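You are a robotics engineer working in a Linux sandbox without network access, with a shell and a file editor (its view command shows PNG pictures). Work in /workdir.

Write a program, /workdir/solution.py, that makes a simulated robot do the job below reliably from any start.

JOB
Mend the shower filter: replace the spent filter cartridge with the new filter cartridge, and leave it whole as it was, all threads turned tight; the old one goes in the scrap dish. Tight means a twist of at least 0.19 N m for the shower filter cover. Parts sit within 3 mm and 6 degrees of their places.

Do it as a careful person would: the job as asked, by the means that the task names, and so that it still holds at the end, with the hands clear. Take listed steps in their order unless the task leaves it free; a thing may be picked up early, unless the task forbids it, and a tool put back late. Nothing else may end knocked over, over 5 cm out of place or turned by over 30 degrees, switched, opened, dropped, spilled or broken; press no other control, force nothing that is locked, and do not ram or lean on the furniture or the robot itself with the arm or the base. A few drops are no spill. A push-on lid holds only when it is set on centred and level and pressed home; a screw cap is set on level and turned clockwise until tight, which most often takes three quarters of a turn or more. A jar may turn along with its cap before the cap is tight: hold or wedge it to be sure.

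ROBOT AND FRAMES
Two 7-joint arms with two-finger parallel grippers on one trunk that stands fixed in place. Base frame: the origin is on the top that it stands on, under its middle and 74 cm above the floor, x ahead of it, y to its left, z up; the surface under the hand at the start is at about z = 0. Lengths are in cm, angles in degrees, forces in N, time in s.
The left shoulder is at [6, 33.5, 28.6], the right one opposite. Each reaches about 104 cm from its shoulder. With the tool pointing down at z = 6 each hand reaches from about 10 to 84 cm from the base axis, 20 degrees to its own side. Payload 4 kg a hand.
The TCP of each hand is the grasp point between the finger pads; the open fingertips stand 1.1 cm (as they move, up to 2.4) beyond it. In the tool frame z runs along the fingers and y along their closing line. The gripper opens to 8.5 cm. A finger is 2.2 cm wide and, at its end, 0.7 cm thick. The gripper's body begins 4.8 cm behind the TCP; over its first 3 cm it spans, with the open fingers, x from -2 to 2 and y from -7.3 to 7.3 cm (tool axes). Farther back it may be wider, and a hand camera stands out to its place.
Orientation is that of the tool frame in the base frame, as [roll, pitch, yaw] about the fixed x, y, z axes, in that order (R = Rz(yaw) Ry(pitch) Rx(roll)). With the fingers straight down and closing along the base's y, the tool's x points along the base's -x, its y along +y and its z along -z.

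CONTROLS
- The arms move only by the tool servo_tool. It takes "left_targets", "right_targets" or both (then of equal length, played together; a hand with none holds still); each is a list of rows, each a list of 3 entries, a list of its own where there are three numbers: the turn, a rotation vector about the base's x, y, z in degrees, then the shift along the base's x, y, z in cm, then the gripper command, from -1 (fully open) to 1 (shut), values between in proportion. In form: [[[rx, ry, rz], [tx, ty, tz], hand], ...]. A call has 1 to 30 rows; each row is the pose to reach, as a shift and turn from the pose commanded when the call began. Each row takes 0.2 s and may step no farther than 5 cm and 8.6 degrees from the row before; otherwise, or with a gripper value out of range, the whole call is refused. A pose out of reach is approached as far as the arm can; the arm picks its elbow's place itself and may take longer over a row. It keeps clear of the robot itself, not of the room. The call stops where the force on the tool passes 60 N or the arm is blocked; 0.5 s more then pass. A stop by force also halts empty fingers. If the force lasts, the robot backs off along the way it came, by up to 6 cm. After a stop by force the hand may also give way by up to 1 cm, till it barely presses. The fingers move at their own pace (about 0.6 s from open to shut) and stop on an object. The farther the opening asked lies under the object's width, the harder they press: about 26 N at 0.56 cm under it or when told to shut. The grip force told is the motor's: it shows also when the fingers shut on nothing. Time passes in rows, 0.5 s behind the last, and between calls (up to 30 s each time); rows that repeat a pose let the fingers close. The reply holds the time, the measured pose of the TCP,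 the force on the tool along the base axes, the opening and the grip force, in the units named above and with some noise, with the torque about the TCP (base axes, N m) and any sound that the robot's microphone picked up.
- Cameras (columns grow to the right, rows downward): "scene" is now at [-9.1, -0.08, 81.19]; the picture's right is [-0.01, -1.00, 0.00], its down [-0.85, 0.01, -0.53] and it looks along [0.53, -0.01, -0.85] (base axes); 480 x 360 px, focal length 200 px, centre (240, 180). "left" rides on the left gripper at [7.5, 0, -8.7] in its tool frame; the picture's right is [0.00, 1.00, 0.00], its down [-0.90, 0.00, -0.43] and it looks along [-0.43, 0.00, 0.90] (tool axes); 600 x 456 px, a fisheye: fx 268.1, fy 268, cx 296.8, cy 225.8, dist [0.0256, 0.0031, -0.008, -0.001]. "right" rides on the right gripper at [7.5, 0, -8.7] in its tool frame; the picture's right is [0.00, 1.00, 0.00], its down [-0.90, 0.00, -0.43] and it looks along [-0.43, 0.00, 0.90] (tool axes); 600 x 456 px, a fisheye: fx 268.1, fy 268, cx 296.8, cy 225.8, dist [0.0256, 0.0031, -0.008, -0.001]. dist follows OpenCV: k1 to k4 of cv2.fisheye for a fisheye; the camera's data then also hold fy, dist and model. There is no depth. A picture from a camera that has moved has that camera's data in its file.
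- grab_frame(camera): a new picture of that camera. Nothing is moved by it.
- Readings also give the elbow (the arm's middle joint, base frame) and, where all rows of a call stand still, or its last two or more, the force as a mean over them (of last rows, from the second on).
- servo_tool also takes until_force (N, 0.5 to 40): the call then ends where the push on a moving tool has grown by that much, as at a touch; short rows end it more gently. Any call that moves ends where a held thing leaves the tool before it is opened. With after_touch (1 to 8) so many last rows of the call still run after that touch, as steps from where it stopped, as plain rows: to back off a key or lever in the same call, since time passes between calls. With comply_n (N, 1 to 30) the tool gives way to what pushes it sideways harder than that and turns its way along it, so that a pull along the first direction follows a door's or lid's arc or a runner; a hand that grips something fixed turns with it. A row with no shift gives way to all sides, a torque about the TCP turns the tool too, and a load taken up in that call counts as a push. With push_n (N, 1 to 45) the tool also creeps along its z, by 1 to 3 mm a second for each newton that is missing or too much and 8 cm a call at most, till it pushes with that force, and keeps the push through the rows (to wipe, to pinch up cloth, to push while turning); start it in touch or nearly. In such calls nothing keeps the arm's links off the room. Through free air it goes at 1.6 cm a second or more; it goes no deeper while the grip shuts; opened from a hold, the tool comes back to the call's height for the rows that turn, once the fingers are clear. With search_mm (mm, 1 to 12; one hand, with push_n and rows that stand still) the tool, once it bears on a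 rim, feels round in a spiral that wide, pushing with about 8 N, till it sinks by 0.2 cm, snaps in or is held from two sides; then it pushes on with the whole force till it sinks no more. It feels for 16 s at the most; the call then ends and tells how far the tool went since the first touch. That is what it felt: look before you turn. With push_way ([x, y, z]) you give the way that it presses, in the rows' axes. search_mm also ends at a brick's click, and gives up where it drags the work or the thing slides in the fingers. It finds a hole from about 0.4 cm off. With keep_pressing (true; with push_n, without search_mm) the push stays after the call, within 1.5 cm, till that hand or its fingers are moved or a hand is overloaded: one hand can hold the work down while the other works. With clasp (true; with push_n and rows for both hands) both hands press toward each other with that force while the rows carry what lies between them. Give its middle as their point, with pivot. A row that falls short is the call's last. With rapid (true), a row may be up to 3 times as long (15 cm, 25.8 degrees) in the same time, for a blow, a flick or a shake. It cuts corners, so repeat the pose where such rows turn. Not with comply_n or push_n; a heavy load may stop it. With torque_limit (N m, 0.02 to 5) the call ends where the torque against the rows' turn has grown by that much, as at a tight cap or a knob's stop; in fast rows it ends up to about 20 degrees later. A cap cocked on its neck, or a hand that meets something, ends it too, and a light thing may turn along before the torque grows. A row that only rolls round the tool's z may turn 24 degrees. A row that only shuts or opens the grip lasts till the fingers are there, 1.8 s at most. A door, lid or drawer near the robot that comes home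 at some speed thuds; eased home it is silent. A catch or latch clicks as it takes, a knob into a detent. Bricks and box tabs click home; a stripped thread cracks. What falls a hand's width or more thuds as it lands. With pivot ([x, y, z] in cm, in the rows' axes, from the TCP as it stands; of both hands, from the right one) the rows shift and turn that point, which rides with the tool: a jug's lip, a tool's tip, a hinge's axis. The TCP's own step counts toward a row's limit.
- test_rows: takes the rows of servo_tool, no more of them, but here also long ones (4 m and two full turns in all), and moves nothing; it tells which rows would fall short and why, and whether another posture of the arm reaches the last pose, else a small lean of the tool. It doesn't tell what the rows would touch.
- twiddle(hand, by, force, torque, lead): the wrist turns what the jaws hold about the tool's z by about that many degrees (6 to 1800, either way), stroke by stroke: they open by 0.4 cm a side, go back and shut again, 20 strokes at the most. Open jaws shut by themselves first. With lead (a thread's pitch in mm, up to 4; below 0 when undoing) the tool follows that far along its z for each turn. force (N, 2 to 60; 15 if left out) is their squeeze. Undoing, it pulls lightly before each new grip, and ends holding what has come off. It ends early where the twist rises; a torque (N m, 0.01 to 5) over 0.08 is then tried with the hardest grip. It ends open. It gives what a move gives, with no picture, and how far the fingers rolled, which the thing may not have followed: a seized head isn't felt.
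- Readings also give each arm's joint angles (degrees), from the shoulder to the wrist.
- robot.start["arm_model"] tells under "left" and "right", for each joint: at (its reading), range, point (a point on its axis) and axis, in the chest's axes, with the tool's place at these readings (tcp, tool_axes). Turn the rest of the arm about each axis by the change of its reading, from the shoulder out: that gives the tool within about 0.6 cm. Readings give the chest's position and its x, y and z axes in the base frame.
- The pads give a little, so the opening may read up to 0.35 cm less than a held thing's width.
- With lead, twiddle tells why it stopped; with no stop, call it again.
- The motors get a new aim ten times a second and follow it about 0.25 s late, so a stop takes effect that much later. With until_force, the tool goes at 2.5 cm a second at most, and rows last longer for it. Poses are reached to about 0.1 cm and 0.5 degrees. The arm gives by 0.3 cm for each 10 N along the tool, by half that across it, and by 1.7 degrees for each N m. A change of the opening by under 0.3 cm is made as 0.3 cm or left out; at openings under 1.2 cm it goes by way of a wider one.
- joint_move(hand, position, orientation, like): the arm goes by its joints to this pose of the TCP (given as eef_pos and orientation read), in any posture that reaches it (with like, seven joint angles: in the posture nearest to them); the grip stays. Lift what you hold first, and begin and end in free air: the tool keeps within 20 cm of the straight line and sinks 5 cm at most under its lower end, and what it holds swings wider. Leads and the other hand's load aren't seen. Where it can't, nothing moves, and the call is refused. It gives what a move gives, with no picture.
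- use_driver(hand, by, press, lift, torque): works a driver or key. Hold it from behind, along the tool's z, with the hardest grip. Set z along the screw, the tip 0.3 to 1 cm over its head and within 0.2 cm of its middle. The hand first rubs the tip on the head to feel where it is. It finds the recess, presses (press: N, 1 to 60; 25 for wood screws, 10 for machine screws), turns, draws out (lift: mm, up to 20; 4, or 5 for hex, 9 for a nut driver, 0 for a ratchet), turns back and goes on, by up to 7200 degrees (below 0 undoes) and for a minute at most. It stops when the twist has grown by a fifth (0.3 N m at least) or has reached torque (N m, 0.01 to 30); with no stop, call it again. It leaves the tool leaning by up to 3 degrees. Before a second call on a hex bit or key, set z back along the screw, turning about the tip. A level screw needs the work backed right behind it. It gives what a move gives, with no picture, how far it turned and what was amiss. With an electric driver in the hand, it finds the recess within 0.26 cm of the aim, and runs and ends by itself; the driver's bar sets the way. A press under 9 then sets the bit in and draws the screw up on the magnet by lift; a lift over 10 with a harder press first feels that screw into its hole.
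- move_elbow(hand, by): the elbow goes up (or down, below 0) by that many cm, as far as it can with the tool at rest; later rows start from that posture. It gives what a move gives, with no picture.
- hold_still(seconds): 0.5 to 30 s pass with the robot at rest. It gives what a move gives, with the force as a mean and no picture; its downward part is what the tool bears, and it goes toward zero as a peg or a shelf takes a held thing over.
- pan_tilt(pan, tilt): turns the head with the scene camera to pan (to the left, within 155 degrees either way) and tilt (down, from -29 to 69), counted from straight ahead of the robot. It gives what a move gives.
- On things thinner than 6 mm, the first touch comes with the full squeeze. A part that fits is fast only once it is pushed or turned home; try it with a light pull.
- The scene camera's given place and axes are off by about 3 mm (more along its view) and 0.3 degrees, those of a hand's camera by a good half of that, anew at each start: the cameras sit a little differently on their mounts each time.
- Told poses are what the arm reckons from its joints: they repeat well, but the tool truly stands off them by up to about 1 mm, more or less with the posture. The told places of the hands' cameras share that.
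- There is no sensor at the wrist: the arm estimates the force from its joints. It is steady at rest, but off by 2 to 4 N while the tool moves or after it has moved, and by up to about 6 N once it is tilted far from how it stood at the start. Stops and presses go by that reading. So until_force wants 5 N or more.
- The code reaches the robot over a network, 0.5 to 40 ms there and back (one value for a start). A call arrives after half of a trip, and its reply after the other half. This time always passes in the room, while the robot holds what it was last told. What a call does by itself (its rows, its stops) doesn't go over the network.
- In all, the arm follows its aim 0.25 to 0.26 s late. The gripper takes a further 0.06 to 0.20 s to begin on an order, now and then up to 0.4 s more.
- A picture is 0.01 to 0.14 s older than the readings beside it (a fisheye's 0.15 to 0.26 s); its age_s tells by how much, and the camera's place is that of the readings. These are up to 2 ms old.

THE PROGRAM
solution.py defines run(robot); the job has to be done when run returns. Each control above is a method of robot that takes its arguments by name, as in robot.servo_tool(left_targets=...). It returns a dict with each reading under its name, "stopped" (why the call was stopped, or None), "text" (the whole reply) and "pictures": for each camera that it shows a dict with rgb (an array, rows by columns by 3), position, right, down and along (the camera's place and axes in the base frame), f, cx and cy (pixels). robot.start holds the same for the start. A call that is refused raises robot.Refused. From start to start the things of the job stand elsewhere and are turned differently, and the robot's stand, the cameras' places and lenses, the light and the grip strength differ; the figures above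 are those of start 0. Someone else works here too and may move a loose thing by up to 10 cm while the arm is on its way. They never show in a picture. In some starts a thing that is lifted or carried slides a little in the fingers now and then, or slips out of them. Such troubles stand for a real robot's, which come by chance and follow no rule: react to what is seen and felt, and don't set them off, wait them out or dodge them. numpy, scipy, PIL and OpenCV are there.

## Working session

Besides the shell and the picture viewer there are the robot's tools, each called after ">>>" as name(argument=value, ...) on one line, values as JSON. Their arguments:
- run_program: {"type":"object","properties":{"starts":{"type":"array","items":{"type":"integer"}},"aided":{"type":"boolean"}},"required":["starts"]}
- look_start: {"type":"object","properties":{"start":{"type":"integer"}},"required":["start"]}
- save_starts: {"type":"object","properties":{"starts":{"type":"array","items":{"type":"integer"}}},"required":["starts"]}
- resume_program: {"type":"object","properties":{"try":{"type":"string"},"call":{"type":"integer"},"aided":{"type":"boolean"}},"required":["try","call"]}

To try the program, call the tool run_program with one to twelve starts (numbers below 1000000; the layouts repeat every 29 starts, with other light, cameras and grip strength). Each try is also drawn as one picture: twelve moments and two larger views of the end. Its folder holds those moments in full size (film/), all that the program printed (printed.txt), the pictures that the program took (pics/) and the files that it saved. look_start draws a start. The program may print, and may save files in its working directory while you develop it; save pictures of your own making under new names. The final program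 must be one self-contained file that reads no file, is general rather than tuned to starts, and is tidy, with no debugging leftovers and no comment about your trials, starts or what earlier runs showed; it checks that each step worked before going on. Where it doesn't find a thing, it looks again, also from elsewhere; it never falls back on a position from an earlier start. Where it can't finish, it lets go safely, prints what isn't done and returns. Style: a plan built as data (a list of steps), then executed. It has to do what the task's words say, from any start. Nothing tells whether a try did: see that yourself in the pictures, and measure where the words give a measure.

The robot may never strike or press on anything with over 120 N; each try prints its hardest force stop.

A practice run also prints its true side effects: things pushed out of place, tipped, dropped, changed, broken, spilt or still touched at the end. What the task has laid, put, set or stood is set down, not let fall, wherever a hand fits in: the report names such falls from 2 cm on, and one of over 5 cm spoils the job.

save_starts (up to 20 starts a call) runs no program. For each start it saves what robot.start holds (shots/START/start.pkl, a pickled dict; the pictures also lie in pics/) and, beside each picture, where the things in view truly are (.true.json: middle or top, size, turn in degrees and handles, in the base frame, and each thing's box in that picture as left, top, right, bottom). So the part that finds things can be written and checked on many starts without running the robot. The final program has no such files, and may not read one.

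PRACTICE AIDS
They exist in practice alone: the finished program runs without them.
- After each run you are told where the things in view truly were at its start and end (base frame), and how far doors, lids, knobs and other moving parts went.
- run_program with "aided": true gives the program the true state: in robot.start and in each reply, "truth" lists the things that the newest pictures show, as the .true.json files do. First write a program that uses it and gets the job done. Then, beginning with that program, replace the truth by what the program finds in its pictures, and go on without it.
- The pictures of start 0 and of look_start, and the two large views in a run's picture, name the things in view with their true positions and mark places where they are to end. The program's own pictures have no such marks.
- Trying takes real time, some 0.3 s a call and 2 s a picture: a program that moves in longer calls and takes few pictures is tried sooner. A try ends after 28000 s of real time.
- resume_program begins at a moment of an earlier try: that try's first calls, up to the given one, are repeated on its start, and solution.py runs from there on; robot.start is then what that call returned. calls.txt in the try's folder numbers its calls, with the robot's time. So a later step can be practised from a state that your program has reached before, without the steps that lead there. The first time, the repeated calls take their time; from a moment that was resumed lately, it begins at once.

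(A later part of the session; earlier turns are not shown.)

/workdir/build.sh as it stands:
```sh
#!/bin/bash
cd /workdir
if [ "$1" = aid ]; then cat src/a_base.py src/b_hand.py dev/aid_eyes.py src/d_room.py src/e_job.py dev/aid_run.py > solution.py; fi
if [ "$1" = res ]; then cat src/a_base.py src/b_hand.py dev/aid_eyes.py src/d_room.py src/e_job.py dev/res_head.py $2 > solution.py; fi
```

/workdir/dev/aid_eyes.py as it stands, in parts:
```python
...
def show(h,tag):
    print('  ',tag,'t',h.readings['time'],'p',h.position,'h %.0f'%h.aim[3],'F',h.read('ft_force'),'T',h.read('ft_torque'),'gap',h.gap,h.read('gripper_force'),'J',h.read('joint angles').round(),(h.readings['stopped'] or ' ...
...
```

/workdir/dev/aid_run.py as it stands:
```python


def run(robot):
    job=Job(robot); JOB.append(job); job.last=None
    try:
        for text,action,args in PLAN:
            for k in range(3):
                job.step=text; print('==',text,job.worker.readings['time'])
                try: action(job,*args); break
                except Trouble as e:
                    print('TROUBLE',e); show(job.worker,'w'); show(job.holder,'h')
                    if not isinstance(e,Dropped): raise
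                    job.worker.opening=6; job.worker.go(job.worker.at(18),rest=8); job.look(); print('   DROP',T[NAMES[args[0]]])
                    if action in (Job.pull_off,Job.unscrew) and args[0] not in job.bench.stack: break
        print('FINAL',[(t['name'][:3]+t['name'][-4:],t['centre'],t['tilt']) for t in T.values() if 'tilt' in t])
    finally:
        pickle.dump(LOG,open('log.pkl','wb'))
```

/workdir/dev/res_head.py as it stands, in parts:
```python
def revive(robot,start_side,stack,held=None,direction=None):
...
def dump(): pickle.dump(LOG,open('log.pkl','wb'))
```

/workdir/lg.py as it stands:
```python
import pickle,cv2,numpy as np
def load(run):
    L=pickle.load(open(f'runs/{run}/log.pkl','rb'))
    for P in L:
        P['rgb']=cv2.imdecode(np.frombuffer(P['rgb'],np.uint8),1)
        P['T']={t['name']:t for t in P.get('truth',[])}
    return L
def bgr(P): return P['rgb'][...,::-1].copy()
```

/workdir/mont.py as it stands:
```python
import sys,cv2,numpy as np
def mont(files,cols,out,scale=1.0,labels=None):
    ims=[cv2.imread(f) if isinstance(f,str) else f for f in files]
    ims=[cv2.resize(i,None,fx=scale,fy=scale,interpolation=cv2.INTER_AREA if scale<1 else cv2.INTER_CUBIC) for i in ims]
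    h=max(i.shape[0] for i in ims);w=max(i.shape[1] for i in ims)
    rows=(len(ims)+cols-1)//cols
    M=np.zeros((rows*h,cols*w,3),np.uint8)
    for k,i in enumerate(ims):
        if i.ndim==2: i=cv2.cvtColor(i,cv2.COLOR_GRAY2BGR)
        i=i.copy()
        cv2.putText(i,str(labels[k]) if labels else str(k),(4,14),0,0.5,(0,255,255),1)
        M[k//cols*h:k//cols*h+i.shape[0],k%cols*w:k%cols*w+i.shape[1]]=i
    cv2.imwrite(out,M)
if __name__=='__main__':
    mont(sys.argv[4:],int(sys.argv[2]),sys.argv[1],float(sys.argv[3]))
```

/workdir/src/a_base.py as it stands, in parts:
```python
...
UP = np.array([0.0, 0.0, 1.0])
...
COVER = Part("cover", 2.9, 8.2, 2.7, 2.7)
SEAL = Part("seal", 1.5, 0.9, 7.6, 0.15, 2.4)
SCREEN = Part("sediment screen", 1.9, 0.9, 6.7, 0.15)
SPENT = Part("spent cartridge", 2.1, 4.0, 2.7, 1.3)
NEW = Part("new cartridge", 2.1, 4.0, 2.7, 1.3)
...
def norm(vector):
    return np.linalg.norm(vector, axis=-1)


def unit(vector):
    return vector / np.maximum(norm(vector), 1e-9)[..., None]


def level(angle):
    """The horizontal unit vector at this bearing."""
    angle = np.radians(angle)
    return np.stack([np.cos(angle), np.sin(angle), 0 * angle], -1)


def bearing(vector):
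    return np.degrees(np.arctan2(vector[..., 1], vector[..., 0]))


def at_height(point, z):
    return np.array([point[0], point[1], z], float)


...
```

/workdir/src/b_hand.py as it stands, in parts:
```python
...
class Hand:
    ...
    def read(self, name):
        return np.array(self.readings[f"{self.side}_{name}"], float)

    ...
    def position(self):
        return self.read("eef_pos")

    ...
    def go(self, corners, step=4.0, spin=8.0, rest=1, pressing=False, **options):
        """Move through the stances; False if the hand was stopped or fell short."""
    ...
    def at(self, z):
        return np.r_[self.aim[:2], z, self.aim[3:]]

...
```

```bash
cd /workdir; python - <<'E'
from lg import *
from mont import mont
ims=[];lab=[]
for r in ('029_start14','029_start16','029_start15'):
    L=load(r)
    for i,P in enumerate(L):
        if P['step']=='put the seal back' and len([x for x in lab if x.startswith(r[-2:])])<4:
            print(r,i,P['tag'],P['held'],P['gap'],P['tcp'].round(2),P['time'],P['T'].get('filter seal',{}).get('centre'),P['T'].get('filter seal',{}).get('tilt'))
            ims.append(bgr(P)[100:380,150:450]); lab.append(r[-2:]+' '+P['tag'])
mont(ims,4,'v/a.png',1.0,lab)
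E
grep -n "31[0-9]\.[0-9] s" runs/029_start14/calls.txt; tail -6 runs/029_start1/calls.txt
```

```text
029_start14 41 pick_up None 5.45 [19.89 -5.76  7.18] 308.4 [19.9, -5.7, 1.4] 0
029_start14 42 pick_up seal 2.75 [19.84 -5.69  5.95] 313.6 [19.8, -5.7, 3.8] 0
029_start14 43 run None 6.0 [24.99 -5.65 18.02] 317.3 [21.0, -5.8, 1.4] 0
029_start14 44 pick_up None 5.39 [24.97 -5.65  7.13] 323.7 [21.0, -5.8, 1.4] 0
029_start16 38 pick_up None 5.4 [23.87  1.94  7.19] 305.6 [23.8, 2.0, 1.4] 0
029_start16 39 pick_up seal 2.74 [23.84  2.    5.94] 312.7 [23.8, 2.0, 3.8] 0
029_start16 40 run None 6.08 [23.53  7.03 18.02] 316.6 [23.7, 4.5, 1.4] 0
029_start16 41 pick_up None 5.47 [23.52  7.07  7.15] 319.2 [23.7, 4.5, 1.4] 0
029_start15 38 pick_up None 5.36 [23.95 -4.07  7.18] 311.7 [24.0, -4.0, 1.4] 0
029_start15 39 pick_up seal 2.72 [24.04 -3.99  5.94] 318.3 [24.0, -4.1, 3.8] 0
029_start15 40 fit seal 2.72 [21.5  20.41 13.59] 321.7 [21.5, 20.4, 11.4] 0
029_start15 41 fit seal 2.72 [25.01 23.82 13.31] 323.3 [25.0, 23.8, 11.2] 0
221:221 310.7 s servo_tool
222:222 312.3 s servo_tool
223:223 313.6 s servo_tool
224:224 313.6 s grab_frame
225:225 314.6 s servo_tool
226:226 317.3 s servo_tool
227:227 317.3 s grab_frame
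39 73.0 s grab_frame
40 75.1 s servo_tool
41 76.1 s servo_tool
42 77.1 s servo_tool
43 78.0 s servo_tool
44 78.9 s servo_tool
```

View /workdir/v/a.png

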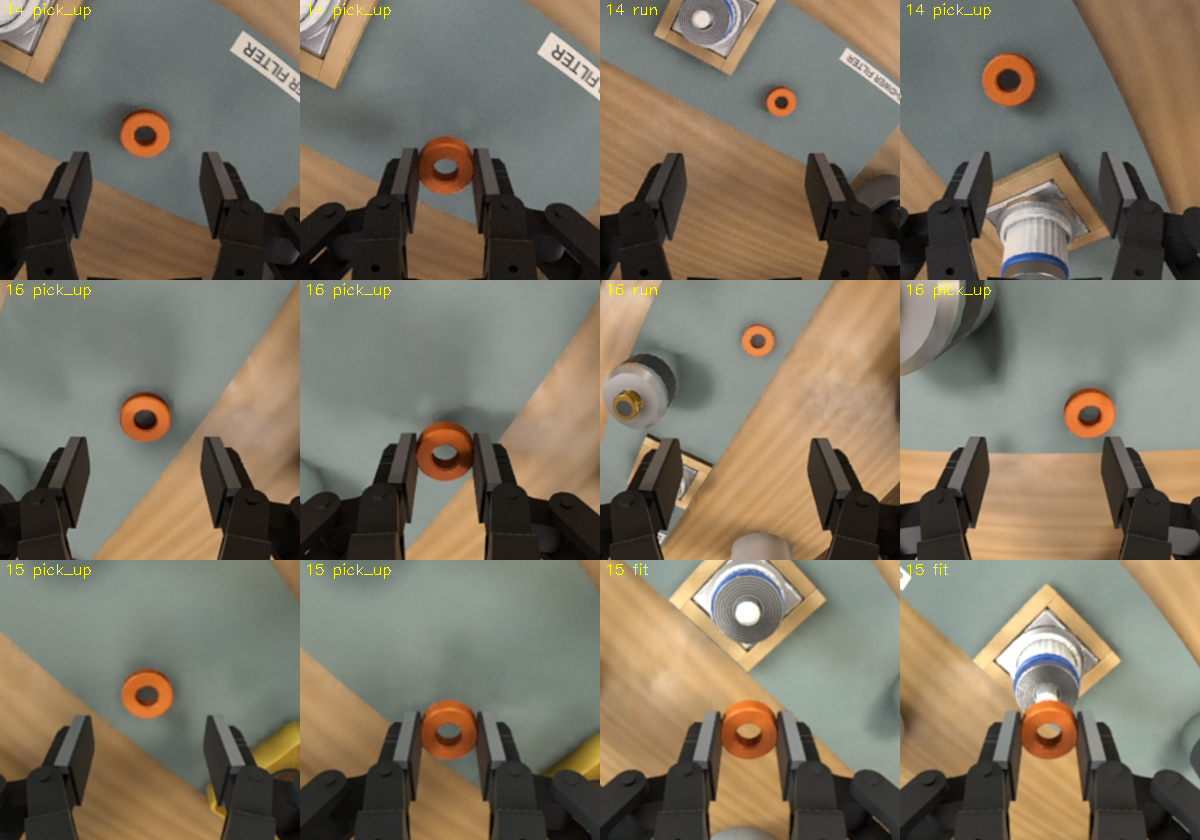

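```bash
cd /workdir && cat > dev/r3.py <<'E'
def run(robot):
    job=revive(robot,'right',[SPENT,SCREEN,SEAL],COVER); h=job.worker
    try:
        show(h,'start'); z0=h.position[2]
        for k in range(7):
            ok=h.go(h.at(4.0),step=0.35,rest=0,until_force=5); show(h,'feel %s'%ok); print(h.readings['stopped'],h.aim[2])
            if h.position[2]<5.8: break
            h.go(h.at(h.position[2]-0.4),pressing=True); show(h,'   nudge')
    finally: dump()
E
./build.sh res dev/r3.py
```

```text
(no output)
```

>>> resume_program(try="029_start1", call=40, aided=true)

```text
start 1: the program crashed; ended at 75 s after 3 calls; force stops 0; side effects: sf cover is still touched; picture: runs/030_start1/film.png
truly, at the start (base frame, cm): new filter cartridge middle [40.6, 1.3, 2.9], turned -143.0 degrees; shower filter cover middle [55.8, -13.5, 6.8], turned 135.0 degrees; scrap top [25.7, 15.8, 1.3], turned 135.0 degrees; shower filter leaflet middle [33.6, -27.0, 13.3], turned 127.0 degrees; scrap dish middle [25.7, 15.8, 2.2], turned 135.0 degrees; shower filter work board middle [41.4, -2.5, 0.9], turned 135.0 degrees; shower filter base middle [55.8, -13.5, 4.8], turned 135.0 degrees
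truly, at the end (base frame, cm): new filter cartridge middle [40.6, 1.3, 2.9], turned -144.0 degrees; steel sediment screen middle [55.8, -13.5, 7.2], turned 136.0 degrees; filter seal middle [55.8, -13.5, 8.1], turned 136.0 degrees; shower filter cover middle [65.6, -21.8, 5.0], turned 169.0 degrees; spent filter cartridge middle [55.8, -13.5, 4.7], turned 136.0 degrees; scrap top [25.7, 15.8, 1.3], turned 135.0 degrees; shower filter base middle [55.8, -13.5, 4.8], turned 136.0 degrees; shower filter work board middle [41.4, -2.5, 0.9], turned 135.0 degrees; shower filter leaflet middle [33.6, -27.0, 13.3], turned 127.0 degrees
Traceback (most recent call last):
  File "solution.py", line 889, in run
    job=revive(robot,'right',[SPENT,SCREEN,SEAL],COVER); h=job.worker
  File "solution.py", line 880, in revive
    job.bench=job.eyes.find_bench(job); job.bench.stack=list(stack)
              ~~~~~~~~~~~~~~~~~~~^^^^^
  File "solution.py", line 305, in find_bench
    return Bench(g('shower filter work board'),T['shower filter work board']['yaw'],g('shower filter base'),g('scrap dish'))
                                                                                                            ~^^^^^^^^^^^^^^
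  File "solution.py", line 304, in <lambda>
    g=lambda n:at_height(T[n]['centre'],0)
                         ~^^^
KeyError: 'scrap dish'
```

```bash
cd /workdir && python - <<'E'
from lg import *
from mont import mont
ims=[];lab=[]
for r in ('029_start9','029_start16','029_start20'):
    L=load(r)
    def pick(step,tag,k=0):
        c=[P for P in L if P['step'].startswith(step) and P['tag']==tag]; return c[k]
    for P in (pick('find','calibrate',1),pick('unscrew','unscrew',1),pick('set the cover','fit',0),pick('set the cover','fit',2)):
        ims.append(bgr(P)[60:456,130:470]); lab.append(r[-2:]+' '+P['tag'])
mont(ims,4,'v/a.png',1.0,lab)
E
```

```text
(no output)
```

View /workdir/v/a.png

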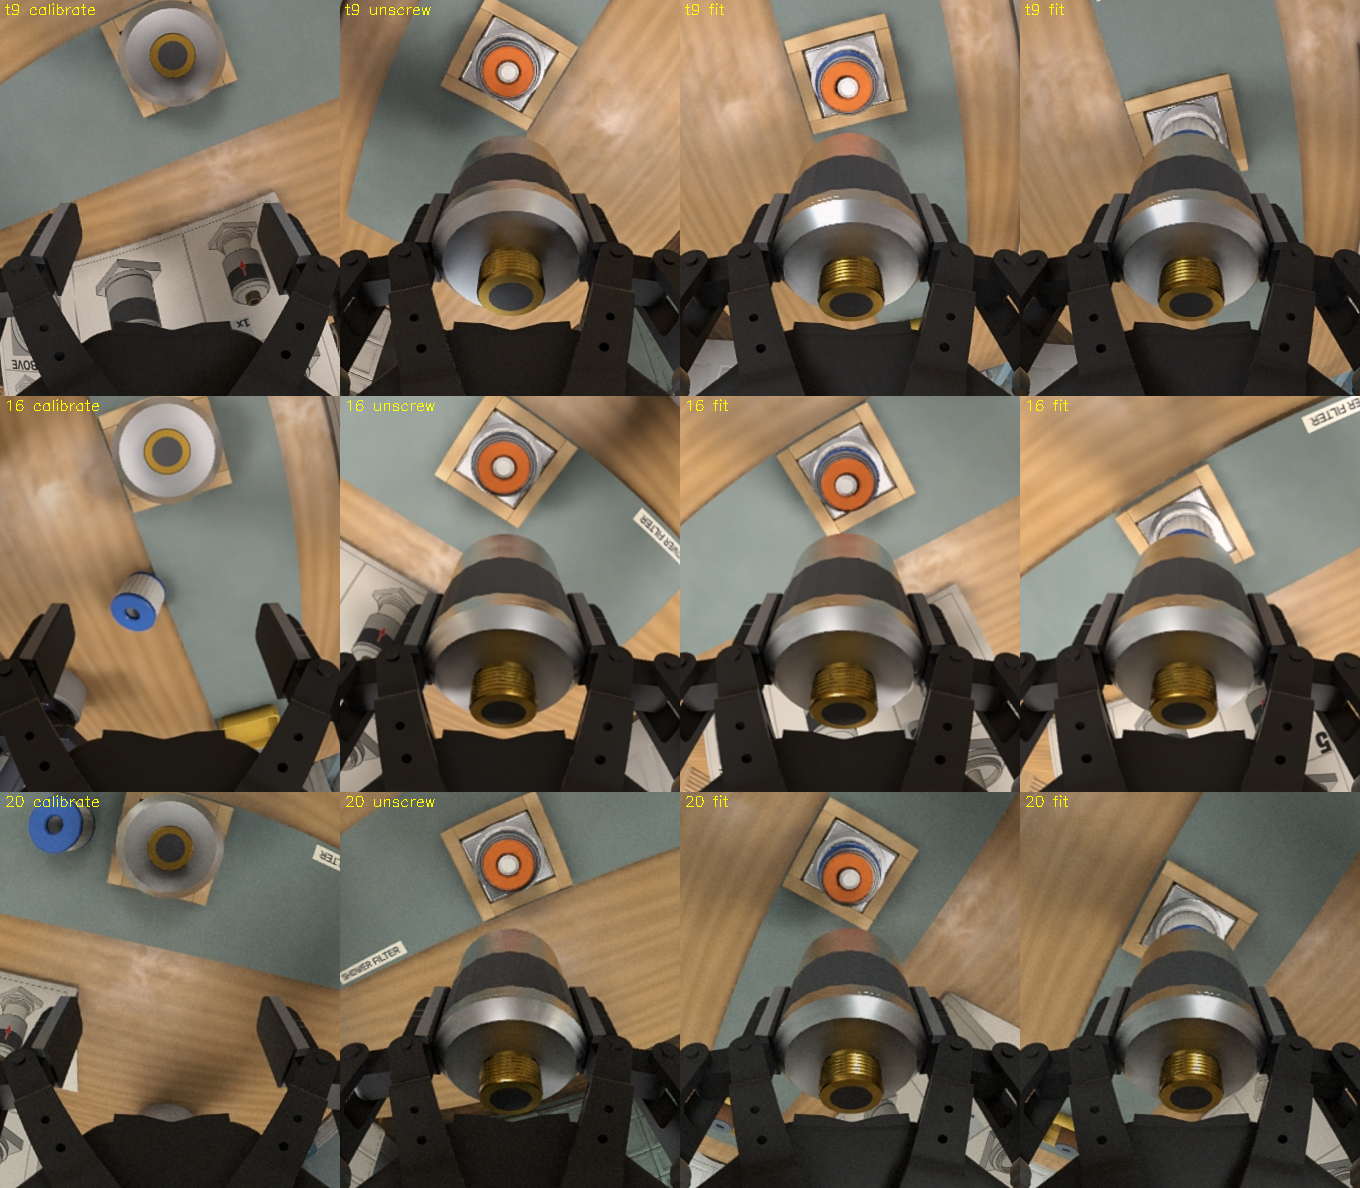

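```bash
cd /workdir && python - <<'E'
import pickle,numpy as np
for s in (0,1,2,3,7,30,35):
    d=pickle.load(open(f'shots/{s}/start.pkl','rb'))
    for c in ('scene','left'):
        P=d['pictures'][c]; print(s,c,{k:(np.round(v,3).tolist() if not isinstance(v,str) else v) for k,v in P.items() if k not in('rgb','right','down','along')},P['rgb'].shape)
E
mkdir -p dev && cat > dev/vw.py <<'E'
import sys; sys.path.insert(0,'/workdir')
exec(open('/workdir/src/a_base.py').read()); exec(open('/workdir/src/b_hand.py').read())
from lg import load,bgr
from mont import mont
import glob,pickle,json
np.set_printoptions(suppress=True,precision=3,linewidth=200)
NAMES={COVER:'shower filter cover',SEAL:'filter seal',SCREEN:'steel sediment screen',SPENT:'spent filter cartridge',NEW:'new filter cartridge'}
def project(P,pts):
    loc=(pts-np.array(P['position']))@np.array([P['right'],P['down'],P['along']]).T
    r=np.hypot(loc[...,0],loc[...,1])+1e-9; th=np.arctan2(r,loc[...,2]); k=P['dist']; t2=th*th
    s=th*(1+t2*(k[0]+t2*(k[1]+t2*(k[2]+t2*k[3]))))/r
    return np.stack([P['cx']+P['f']*s*loc[...,0],P['cy']+P['fy']*s*loc[...,1]],-1)
def samp(img,px):
    sh=px.shape[:-1]; q=px.reshape(-1,sh[-1],2).astype(np.float32)
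    return cv2.remap(img,q,None,cv2.INTER_LINEAR).reshape(*sh,-1)
E
cat > dev/p1.py <<'E'
exec(open('/workdir/dev/vw.py').read())
# colours at true places
rows={}
for run in sorted(glob.glob('runs/029*'))+['runs/025_start5','runs/025_start6']:
    L=load(run[5:]); acc={}
    for P in L:
        def col(name,c,r,h,half=False):
            a=np.arange(0,360,20.); pts=np.array(c)+level(a)*r+h*UP
            if half: pts=pts[unit(np.array(P['position'])-pts)[:,:2].__mul__(level(a)[:,:2]).sum(1)>0.25]
            if len(pts)==0 or (pts-P['position']).dot(P['along']).min()<3: return
            px=project(P,pts)
            if not((px[:,0]>60)&(px[:,0]<540)&(px[:,1]>5)&(px[:,1]<(250 if not P['held'] else 330))).all(): return
            acc.setdefault(name,[]).append(np.median(samp(P['rgb'],px[None])[0],0))
        T=P['T']
        if P['held']: continue
        for p,n in NAMES.items():
            if n in T and T[n]['tilt']<3:
                c=T[n]['centre']; top=(p.name not in P['stack']) or P['stack'][-1]==p.name
                if not top: continue
                if p is COVER: col('brass',c,0.85,4.1); col('core',c,0.3,4.1); col('dome',c,1.8,2.8); col('band',c,2.9,-0.5,True)
                if p is SEAL: col('seal',c,1.15,0.45)
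                if p is SCREEN: col('screen',c,1.4,0.45)
                if p is NEW: col('blue',c,1.5,2); col('pleat',c,2.0,0,True)
                if p is SPENT: col('oldcap',c,1.5,2); col('brown',c,2.0,0,True)
        if P['stack'] and P['stack'][-1]!='cover' and 'shower filter base' in T: col('post',T['shower filter base']['centre'],0.2,3.9)
        if 'scrap dish' in T: col('dish',T['scrap dish']['centre'],3,-0.9)
        if 'shower filter base' in T and 'shower filter work board' in T:
            y=T['shower filter work board']['yaw']; b=at_height(T['shower filter base']['centre'],0.9)
            col('board',b+6.5*level(y+90),1,0); col('wood',b-9*level(y+90),2,-0.9)
    for k,v in acc.items():
        rows.setdefault(k,[]).append(np.array(v))
pickle.dump(rows,open('v/cols.pkl','wb'))
for k,v in rows.items():
    a=np.vstack(v)+8; rg=np.log(a[:,0]/a[:,1]); bg=np.log(a[:,2]/a[:,1]); l=a.max(1)-8
    f=lambda x:np.percentile(x,[2,20,50,80,98]).round(2)
    print('%7s %3d'%(k,len(a)),'rg',f(rg),'bg',f(bg),'max',f(l))
for k in ('board','screen','post','wood'):
    print(k,[tuple(np.median(v,0).astype(int).tolist()) for v in rows[k]])
E
python dev/p1.py
```

```text
0 scene {'position': [-9.1, -0.08, 81.19], 'f': 199.6, 'cx': 240.0, 'cy': 180.0, 'age_s': 0.025} (360, 480, 3)
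0 left {'position': [35.85, 15.03, 44.39], 'f': 268.1, 'cx': 296.8, 'cy': 225.8, 'fy': 268.0, 'dist': [0.026, 0.003, -0.008, -0.001], 'model': 'fisheye', 'age_s': 0.206} (456, 600, 3)
1 scene {'position': [-8.39, 0.98, 82.16], 'f': 220.5, 'cx': 240.0, 'cy': 180.0, 'age_s': 0.036} (360, 480, 3)
1 left {'position': [36.06, 14.98, 36.06], 'f': 268.1, 'cx': 296.8, 'cy': 225.8, 'fy': 268.0, 'dist': [0.026, 0.003, -0.008, -0.001], 'model': 'fisheye', 'age_s': 0.212} (456, 600, 3)
2 scene {'position': [-10.86, 2.61, 80.13], 'f': 191.4, 'cx': 240.0, 'cy': 180.0, 'age_s': 0.048} (360, 480, 3)
2 left {'position': [35.96, 14.98, 34.49], 'f': 268.1, 'cx': 296.8, 'cy': 225.8, 'fy': 268.0, 'dist': [0.026, 0.003, -0.008, -0.001], 'model': 'fisheye', 'age_s': 0.224} (456, 600, 3)
3 scene {'position': [-8.38, 1.62, 82.33], 'f': 188.6, 'cx': 240.0, 'cy': 180.0, 'age_s': 0.072} (360, 480, 3)
3 left {'position': [37.34, 9.53, 38.31], 'f': 268.1, 'cx': 296.8, 'cy': 225.8, 'fy': 268.0, 'dist': [0.026, 0.003, -0.008, -0.001], 'model': 'fisheye', 'age_s': 0.203} (456, 600, 3)
7 scene {'position': [-8.52, 1.83, 82.2], 'f': 195.3, 'cx': 240.0, 'cy': 180.0, 'age_s': 0.043} (360, 480, 3)
7 left {'position': [37.73, 8.52, 37.71], 'f': 268.1, 'cx': 296.8, 'cy': 225.8, 'fy': 268.0, 'dist': [0.026, 0.003, -0.008, -0.001], 'model': 'fisheye', 'age_s': 0.196} (456, 600, 3)
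30 scene {'position': [-8.43, 1.49, 82.21], 'f': 222.2, 'cx': 240.0, 'cy': 180.0, 'age_s': 0.03} (360, 480, 3)
30 left {'position': [36.99, 11.9, 36.83], 'f': 268.1, 'cx': 296.8, 'cy': 225.8, 'fy': 268.0, 'dist': [0.026, 0.003, -0.008, -0.001], 'model': 'fisheye', 'age_s': 0.217} (456, 600, 3)
35 scene {'position': [-10.28, 0.12, 80.09], 'f': 202.0, 'cx': 240.0, 'cy': 180.0, 'age_s': 0.049} (360, 480, 3)
35 left {'position': [31.67, 49.09, 39.57], 'f': 268.1, 'cx': 296.8, 'cy': 225.8, 'fy': 268.0, 'dist': [0.026, 0.003, -0.008, -0.001], 'model': 'fisheye', 'age_s': 0.222} (456, 600, 3)
  brass 104 rg [0.11 0.18 0.23 0.27 0.3 ] bg [-0.93 -0.77 -0.63 -0.46 -0.22] max [ 89.56 116.2  136.   157.5  239.39]
   core 140 rg [-0.03  0.    0.02  0.04  0.11] bg [-0.27 -0.06 -0.02  0.    0.03] max [ 44.39  63.6   77.75  92.   179.1 ]
   dome  92 rg [-0.01  0.02  0.04  0.05  0.08] bg [-0.1  -0.08 -0.04 -0.01  0.  ] max [100.23 126.6  158.5  195.3  247.26]
   blue  94 rg [-0.55 -0.47 -0.4  -0.34 -0.19] bg [0.3  0.43 0.47 0.51 0.6 ] max [148.15 170.5  198.75 215.9  247.06]
  pleat  88 rg [-0.08 -0.02  0.01  0.04  0.08] bg [-0.14 -0.09 -0.05 -0.02  0.03] max [ 76.92 130.4  168.   200.   248.78]
  board 235 rg [-0.16 -0.09 -0.07 -0.05 -0.02] bg [-0.13 -0.09 -0.06 -0.05  0.02] max [ 78.02 105.4  123.   144.2  169.16]
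   wood 181 rg [0.15 0.18 0.2  0.21 0.24] bg [-0.36 -0.33 -0.3  -0.27 -0.22] max [134.4 160.5 181.  202.  233.1]
   band 117 rg [-0.08 -0.04  0.03  0.08  0.14] bg [-0.23 -0.1  -0.06 -0.02  0.08] max [ 46.98  59.2   76.    92.4  153.8 ]
   post 159 rg [-0.04 -0.    0.02  0.05  0.26] bg [-0.25 -0.06 -0.03 -0.01  0.01] max [115.98 153.8  230.   248.   255.  ]
   dish  23 rg [0.09 0.19 0.21 0.23 0.25] bg [-0.9  -0.83 -0.67 -0.52 -0.36] max [109.92 128.9  150.5  181.8  226.78]
 screen  26 rg [-0.05 -0.02  0.02  0.05  0.06] bg [-0.07 -0.06 -0.02  0.    0.03] max [ 93.5  105.   132.25 170.5  219.75]
   seal  61 rg [-0.    0.47  0.51  0.6   0.66] bg [-0.78 -0.73 -0.62 -0.54 -0.36] max [142.4 204.  234.  251.  255. ]
 oldcap  29 rg [-0.14 -0.09 -0.07 -0.05 -0.03] bg [-0.01  0.03  0.06  0.08  0.11] max [ 99.76 109.8  122.   130.6  141.88]
  brown  44 rg [0.27 0.36 0.38 0.4  0.51] bg [-0.61 -0.49 -0.43 -0.38 -0.28] max [ 65.58  82.6   95.25 108.4  123.1 ]
board [(112, 137, 145), (90, 97, 93), (102, 109, 108), (131, 145, 136), (125, 132, 124), (105, 113, 107), (97, 104, 96), (118, 132, 129), (125, 132, 118), (98, 102, 90), (116, 124, 117), (104, 111, 104), (133, 143, 130), (119, 139, 132)]
screen [(119, 113, 114), (148, 152, 150), (96, 91, 89), (202, 200, 201), (110, 111, 113), (177, 173, 164), (105, 99, 92), (191, 188, 186), (216, 212, 212), (140, 137, 128), (129, 135, 129)]
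post [(118, 89, 41), (231, 218, 209), (203, 206, 201), (220, 212, 208), (228, 224, 221), (156, 153, 143), (230, 230, 230), (228, 185, 174), (184, 164, 171), (160, 157, 149), (235, 231, 229), (246, 246, 235), (251, 255, 252)]
wood [(169, 146, 118), (193, 157, 119), (164, 130, 95), (194, 160, 116), (180, 144, 109), (191, 160, 122), (143, 115, 81), (153, 125, 92), (216, 176, 125), (173, 134, 92), (191, 154, 112), (175, 140, 104), (206, 169, 125), (181, 153, 106)]
```

```bash
cd /workdir && cat > dev/p2.py <<'E'
exec(open('/workdir/dev/vw.py').read())
def tensor(rgb):
    im=cv2.GaussianBlur(np.sqrt(rgb.astype(np.float32)),(0,0),0.8)
    gx=cv2.Sobel(im,-1,1,0)/8; gy=cv2.Sobel(im,-1,0,1)/8
    xx,yy,xy=(gx*gx).sum(2),(gy*gy).sum(2),(gx*gy).sum(2)
    n=xx+yy+0.3**2
    return np.dstack([(xx-yy)/n,2*xy/n])
acc={}
R=np.arange(0.2,3.3,0.04)
for run in sorted(glob.glob('runs/029*'))[3:]:
    L=load(run[5:])
    for P in L:
        E=None
        for name,n,H in [(p.name,NAMES[p],np.arange(-p.height/2-0.4,p.height/2+0.4,0.04)) for p in (COVER,SEAL,SCREEN,NEW)]+[('base','shower filter base',np.arange(-3.6,4.3,0.04))]:
            t=P['T'].get(n)
            if not t or t['tilt']>1: continue
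            if name=='base' and P['stack']: continue
            if name in P['stack'] and P['stack'][-1]!=name: continue
            c=np.array(t['centre']); d=np.array(P['position'])-c
            if norm(d)>(20 if name in('cover','base') else 16.5): continue
            px=project(P,c)
            if not(80<px[0]<520 and 40<px[1]<300): continue
            if E is None: E=tensor(P['rgb'])
            a=bearing(d)+np.arange(-60,61,8.)
            pts=c+R[None,:,None,None]*level(a)+H[:,None,None,None]*UP
            p0=project(P,pts); p1=project(P,pts+0.05*level(a+90)); tg=unit(p1-p0)
            e=samp(E,p0); s=-(e[...,0]*(tg[...,0]**2-tg[...,1]**2)+e[...,1]*2*tg[...,0]*tg[...,1])
            acc.setdefault(name,[]).append((s.mean(-1),H))
ims=[]
for k,v in acc.items():
    m=np.mean([x[0] for x in v],0); H=v[0][1]; print(k,len(v))
    pk=(m==cv2.dilate(m,np.ones((7,7))))&(m>0.22)
    print([(round(float(R[j]),2),round(float(H[i]),2),round(float(m[i,j]),2)) for i,j in zip(*np.nonzero(pk))])
    ims.append(cv2.applyColorMap(np.clip(m[::-1]*330,0,255).astype(np.uint8),cv2.COLORMAP_JET))
mont(ims,5,'v/a.png',3,list(acc))
E
python dev/p2.py
```

```text
cover 172
[(2.92, -4.3, 0.28), (1.68, -4.14, 0.24), (3.2, -3.9, 0.26), (3.28, -3.3, 0.27), (1.76, -2.5, 0.28), (2.92, -1.14, 0.5), (1.52, 0.06, 0.23), (2.84, 1.46, 0.55), (2.96, 2.3, 0.53), (1.04, 2.9, 0.51), (2.44, 2.98, 0.33), (0.68, 4.06, 0.54)]
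seal 132
[(1.44, -0.29, 0.62), (0.6, 0.31, 0.46)]
sediment screen 108
[(1.92, -0.45, 0.5), (1.8, 0.19, 0.48), (0.68, 0.43, 0.37), (1.84, 0.43, 0.49)]
base 40
[(2.52, -3.6, 0.55), (3.04, -3.6, 0.5), (2.24, -2.6, 0.65), (3.16, -2.56, 0.49), (0.48, -2.4, 0.34), (3.2, -2.24, 0.49), (3.0, -1.76, 0.5), (2.48, -1.64, 0.68), (2.24, -1.44, 0.59), (2.52, -0.48, 0.59), (2.84, -0.28, 0.51)]
new cartridge 54
[(2.0, -1.76, 0.58), (1.96, 1.56, 0.57), (0.64, 1.92, 0.32), (0.2, 2.32, 0.25)]
```

View /workdir/v/a.png

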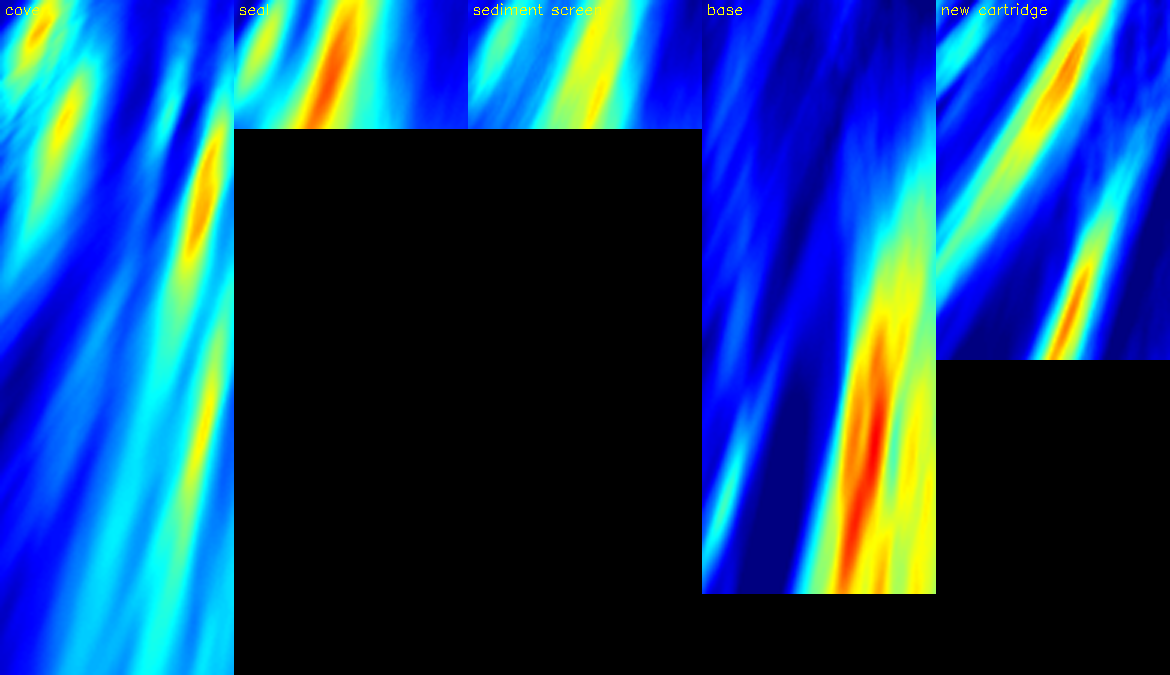

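```bash
cd /workdir && cat > dev/p3.py <<'E'
exec(open('/workdir/dev/vw.py').read())
ims=[];lab=[]
def crop(P,c,w=60):
    x,y=project(P,np.array(c)); return cv2.resize(cv2.getRectSubPix(bgr(P),(2*w,2*w),(float(x),float(y))),(330,330),interpolation=cv2.INTER_CUBIC)
for r in ('029_start20','029_start15'):
    L=load(r)
    def pick(step,tag,k=0):
        c=[P for P in L if P['step'].startswith(step) and P['tag']==tag]; return c[k]
    for P,n,dz,w in ((pick('fit the new','pick_up',0),NEW,0,60),(pick('fit the new','fit',0),NEW,0,75),(pick('fit the new','fit',0),None,1,55),(pick('put the screen back','pick_up',0),SCREEN,0,45),
                 (pick('put the screen back','fit',0),SCREEN,0,60),(pick('put the screen back','fit',0),NEW,1.5,50),(pick('put the seal back','fit',0),SCREEN,0,50),(pick('lay the','set_down',0),SPENT,0,110)):
        c=np.array(P['T'][NAMES[n] if n else 'shower filter base']['centre'])+dz*UP
        ims.append(crop(P,c,w)); lab.append(r[-2:]+' '+P['tag'])
mont(ims,4,'v/a.png',1.0,lab)
E
python dev/p3.py
```

```text
(no output)
```

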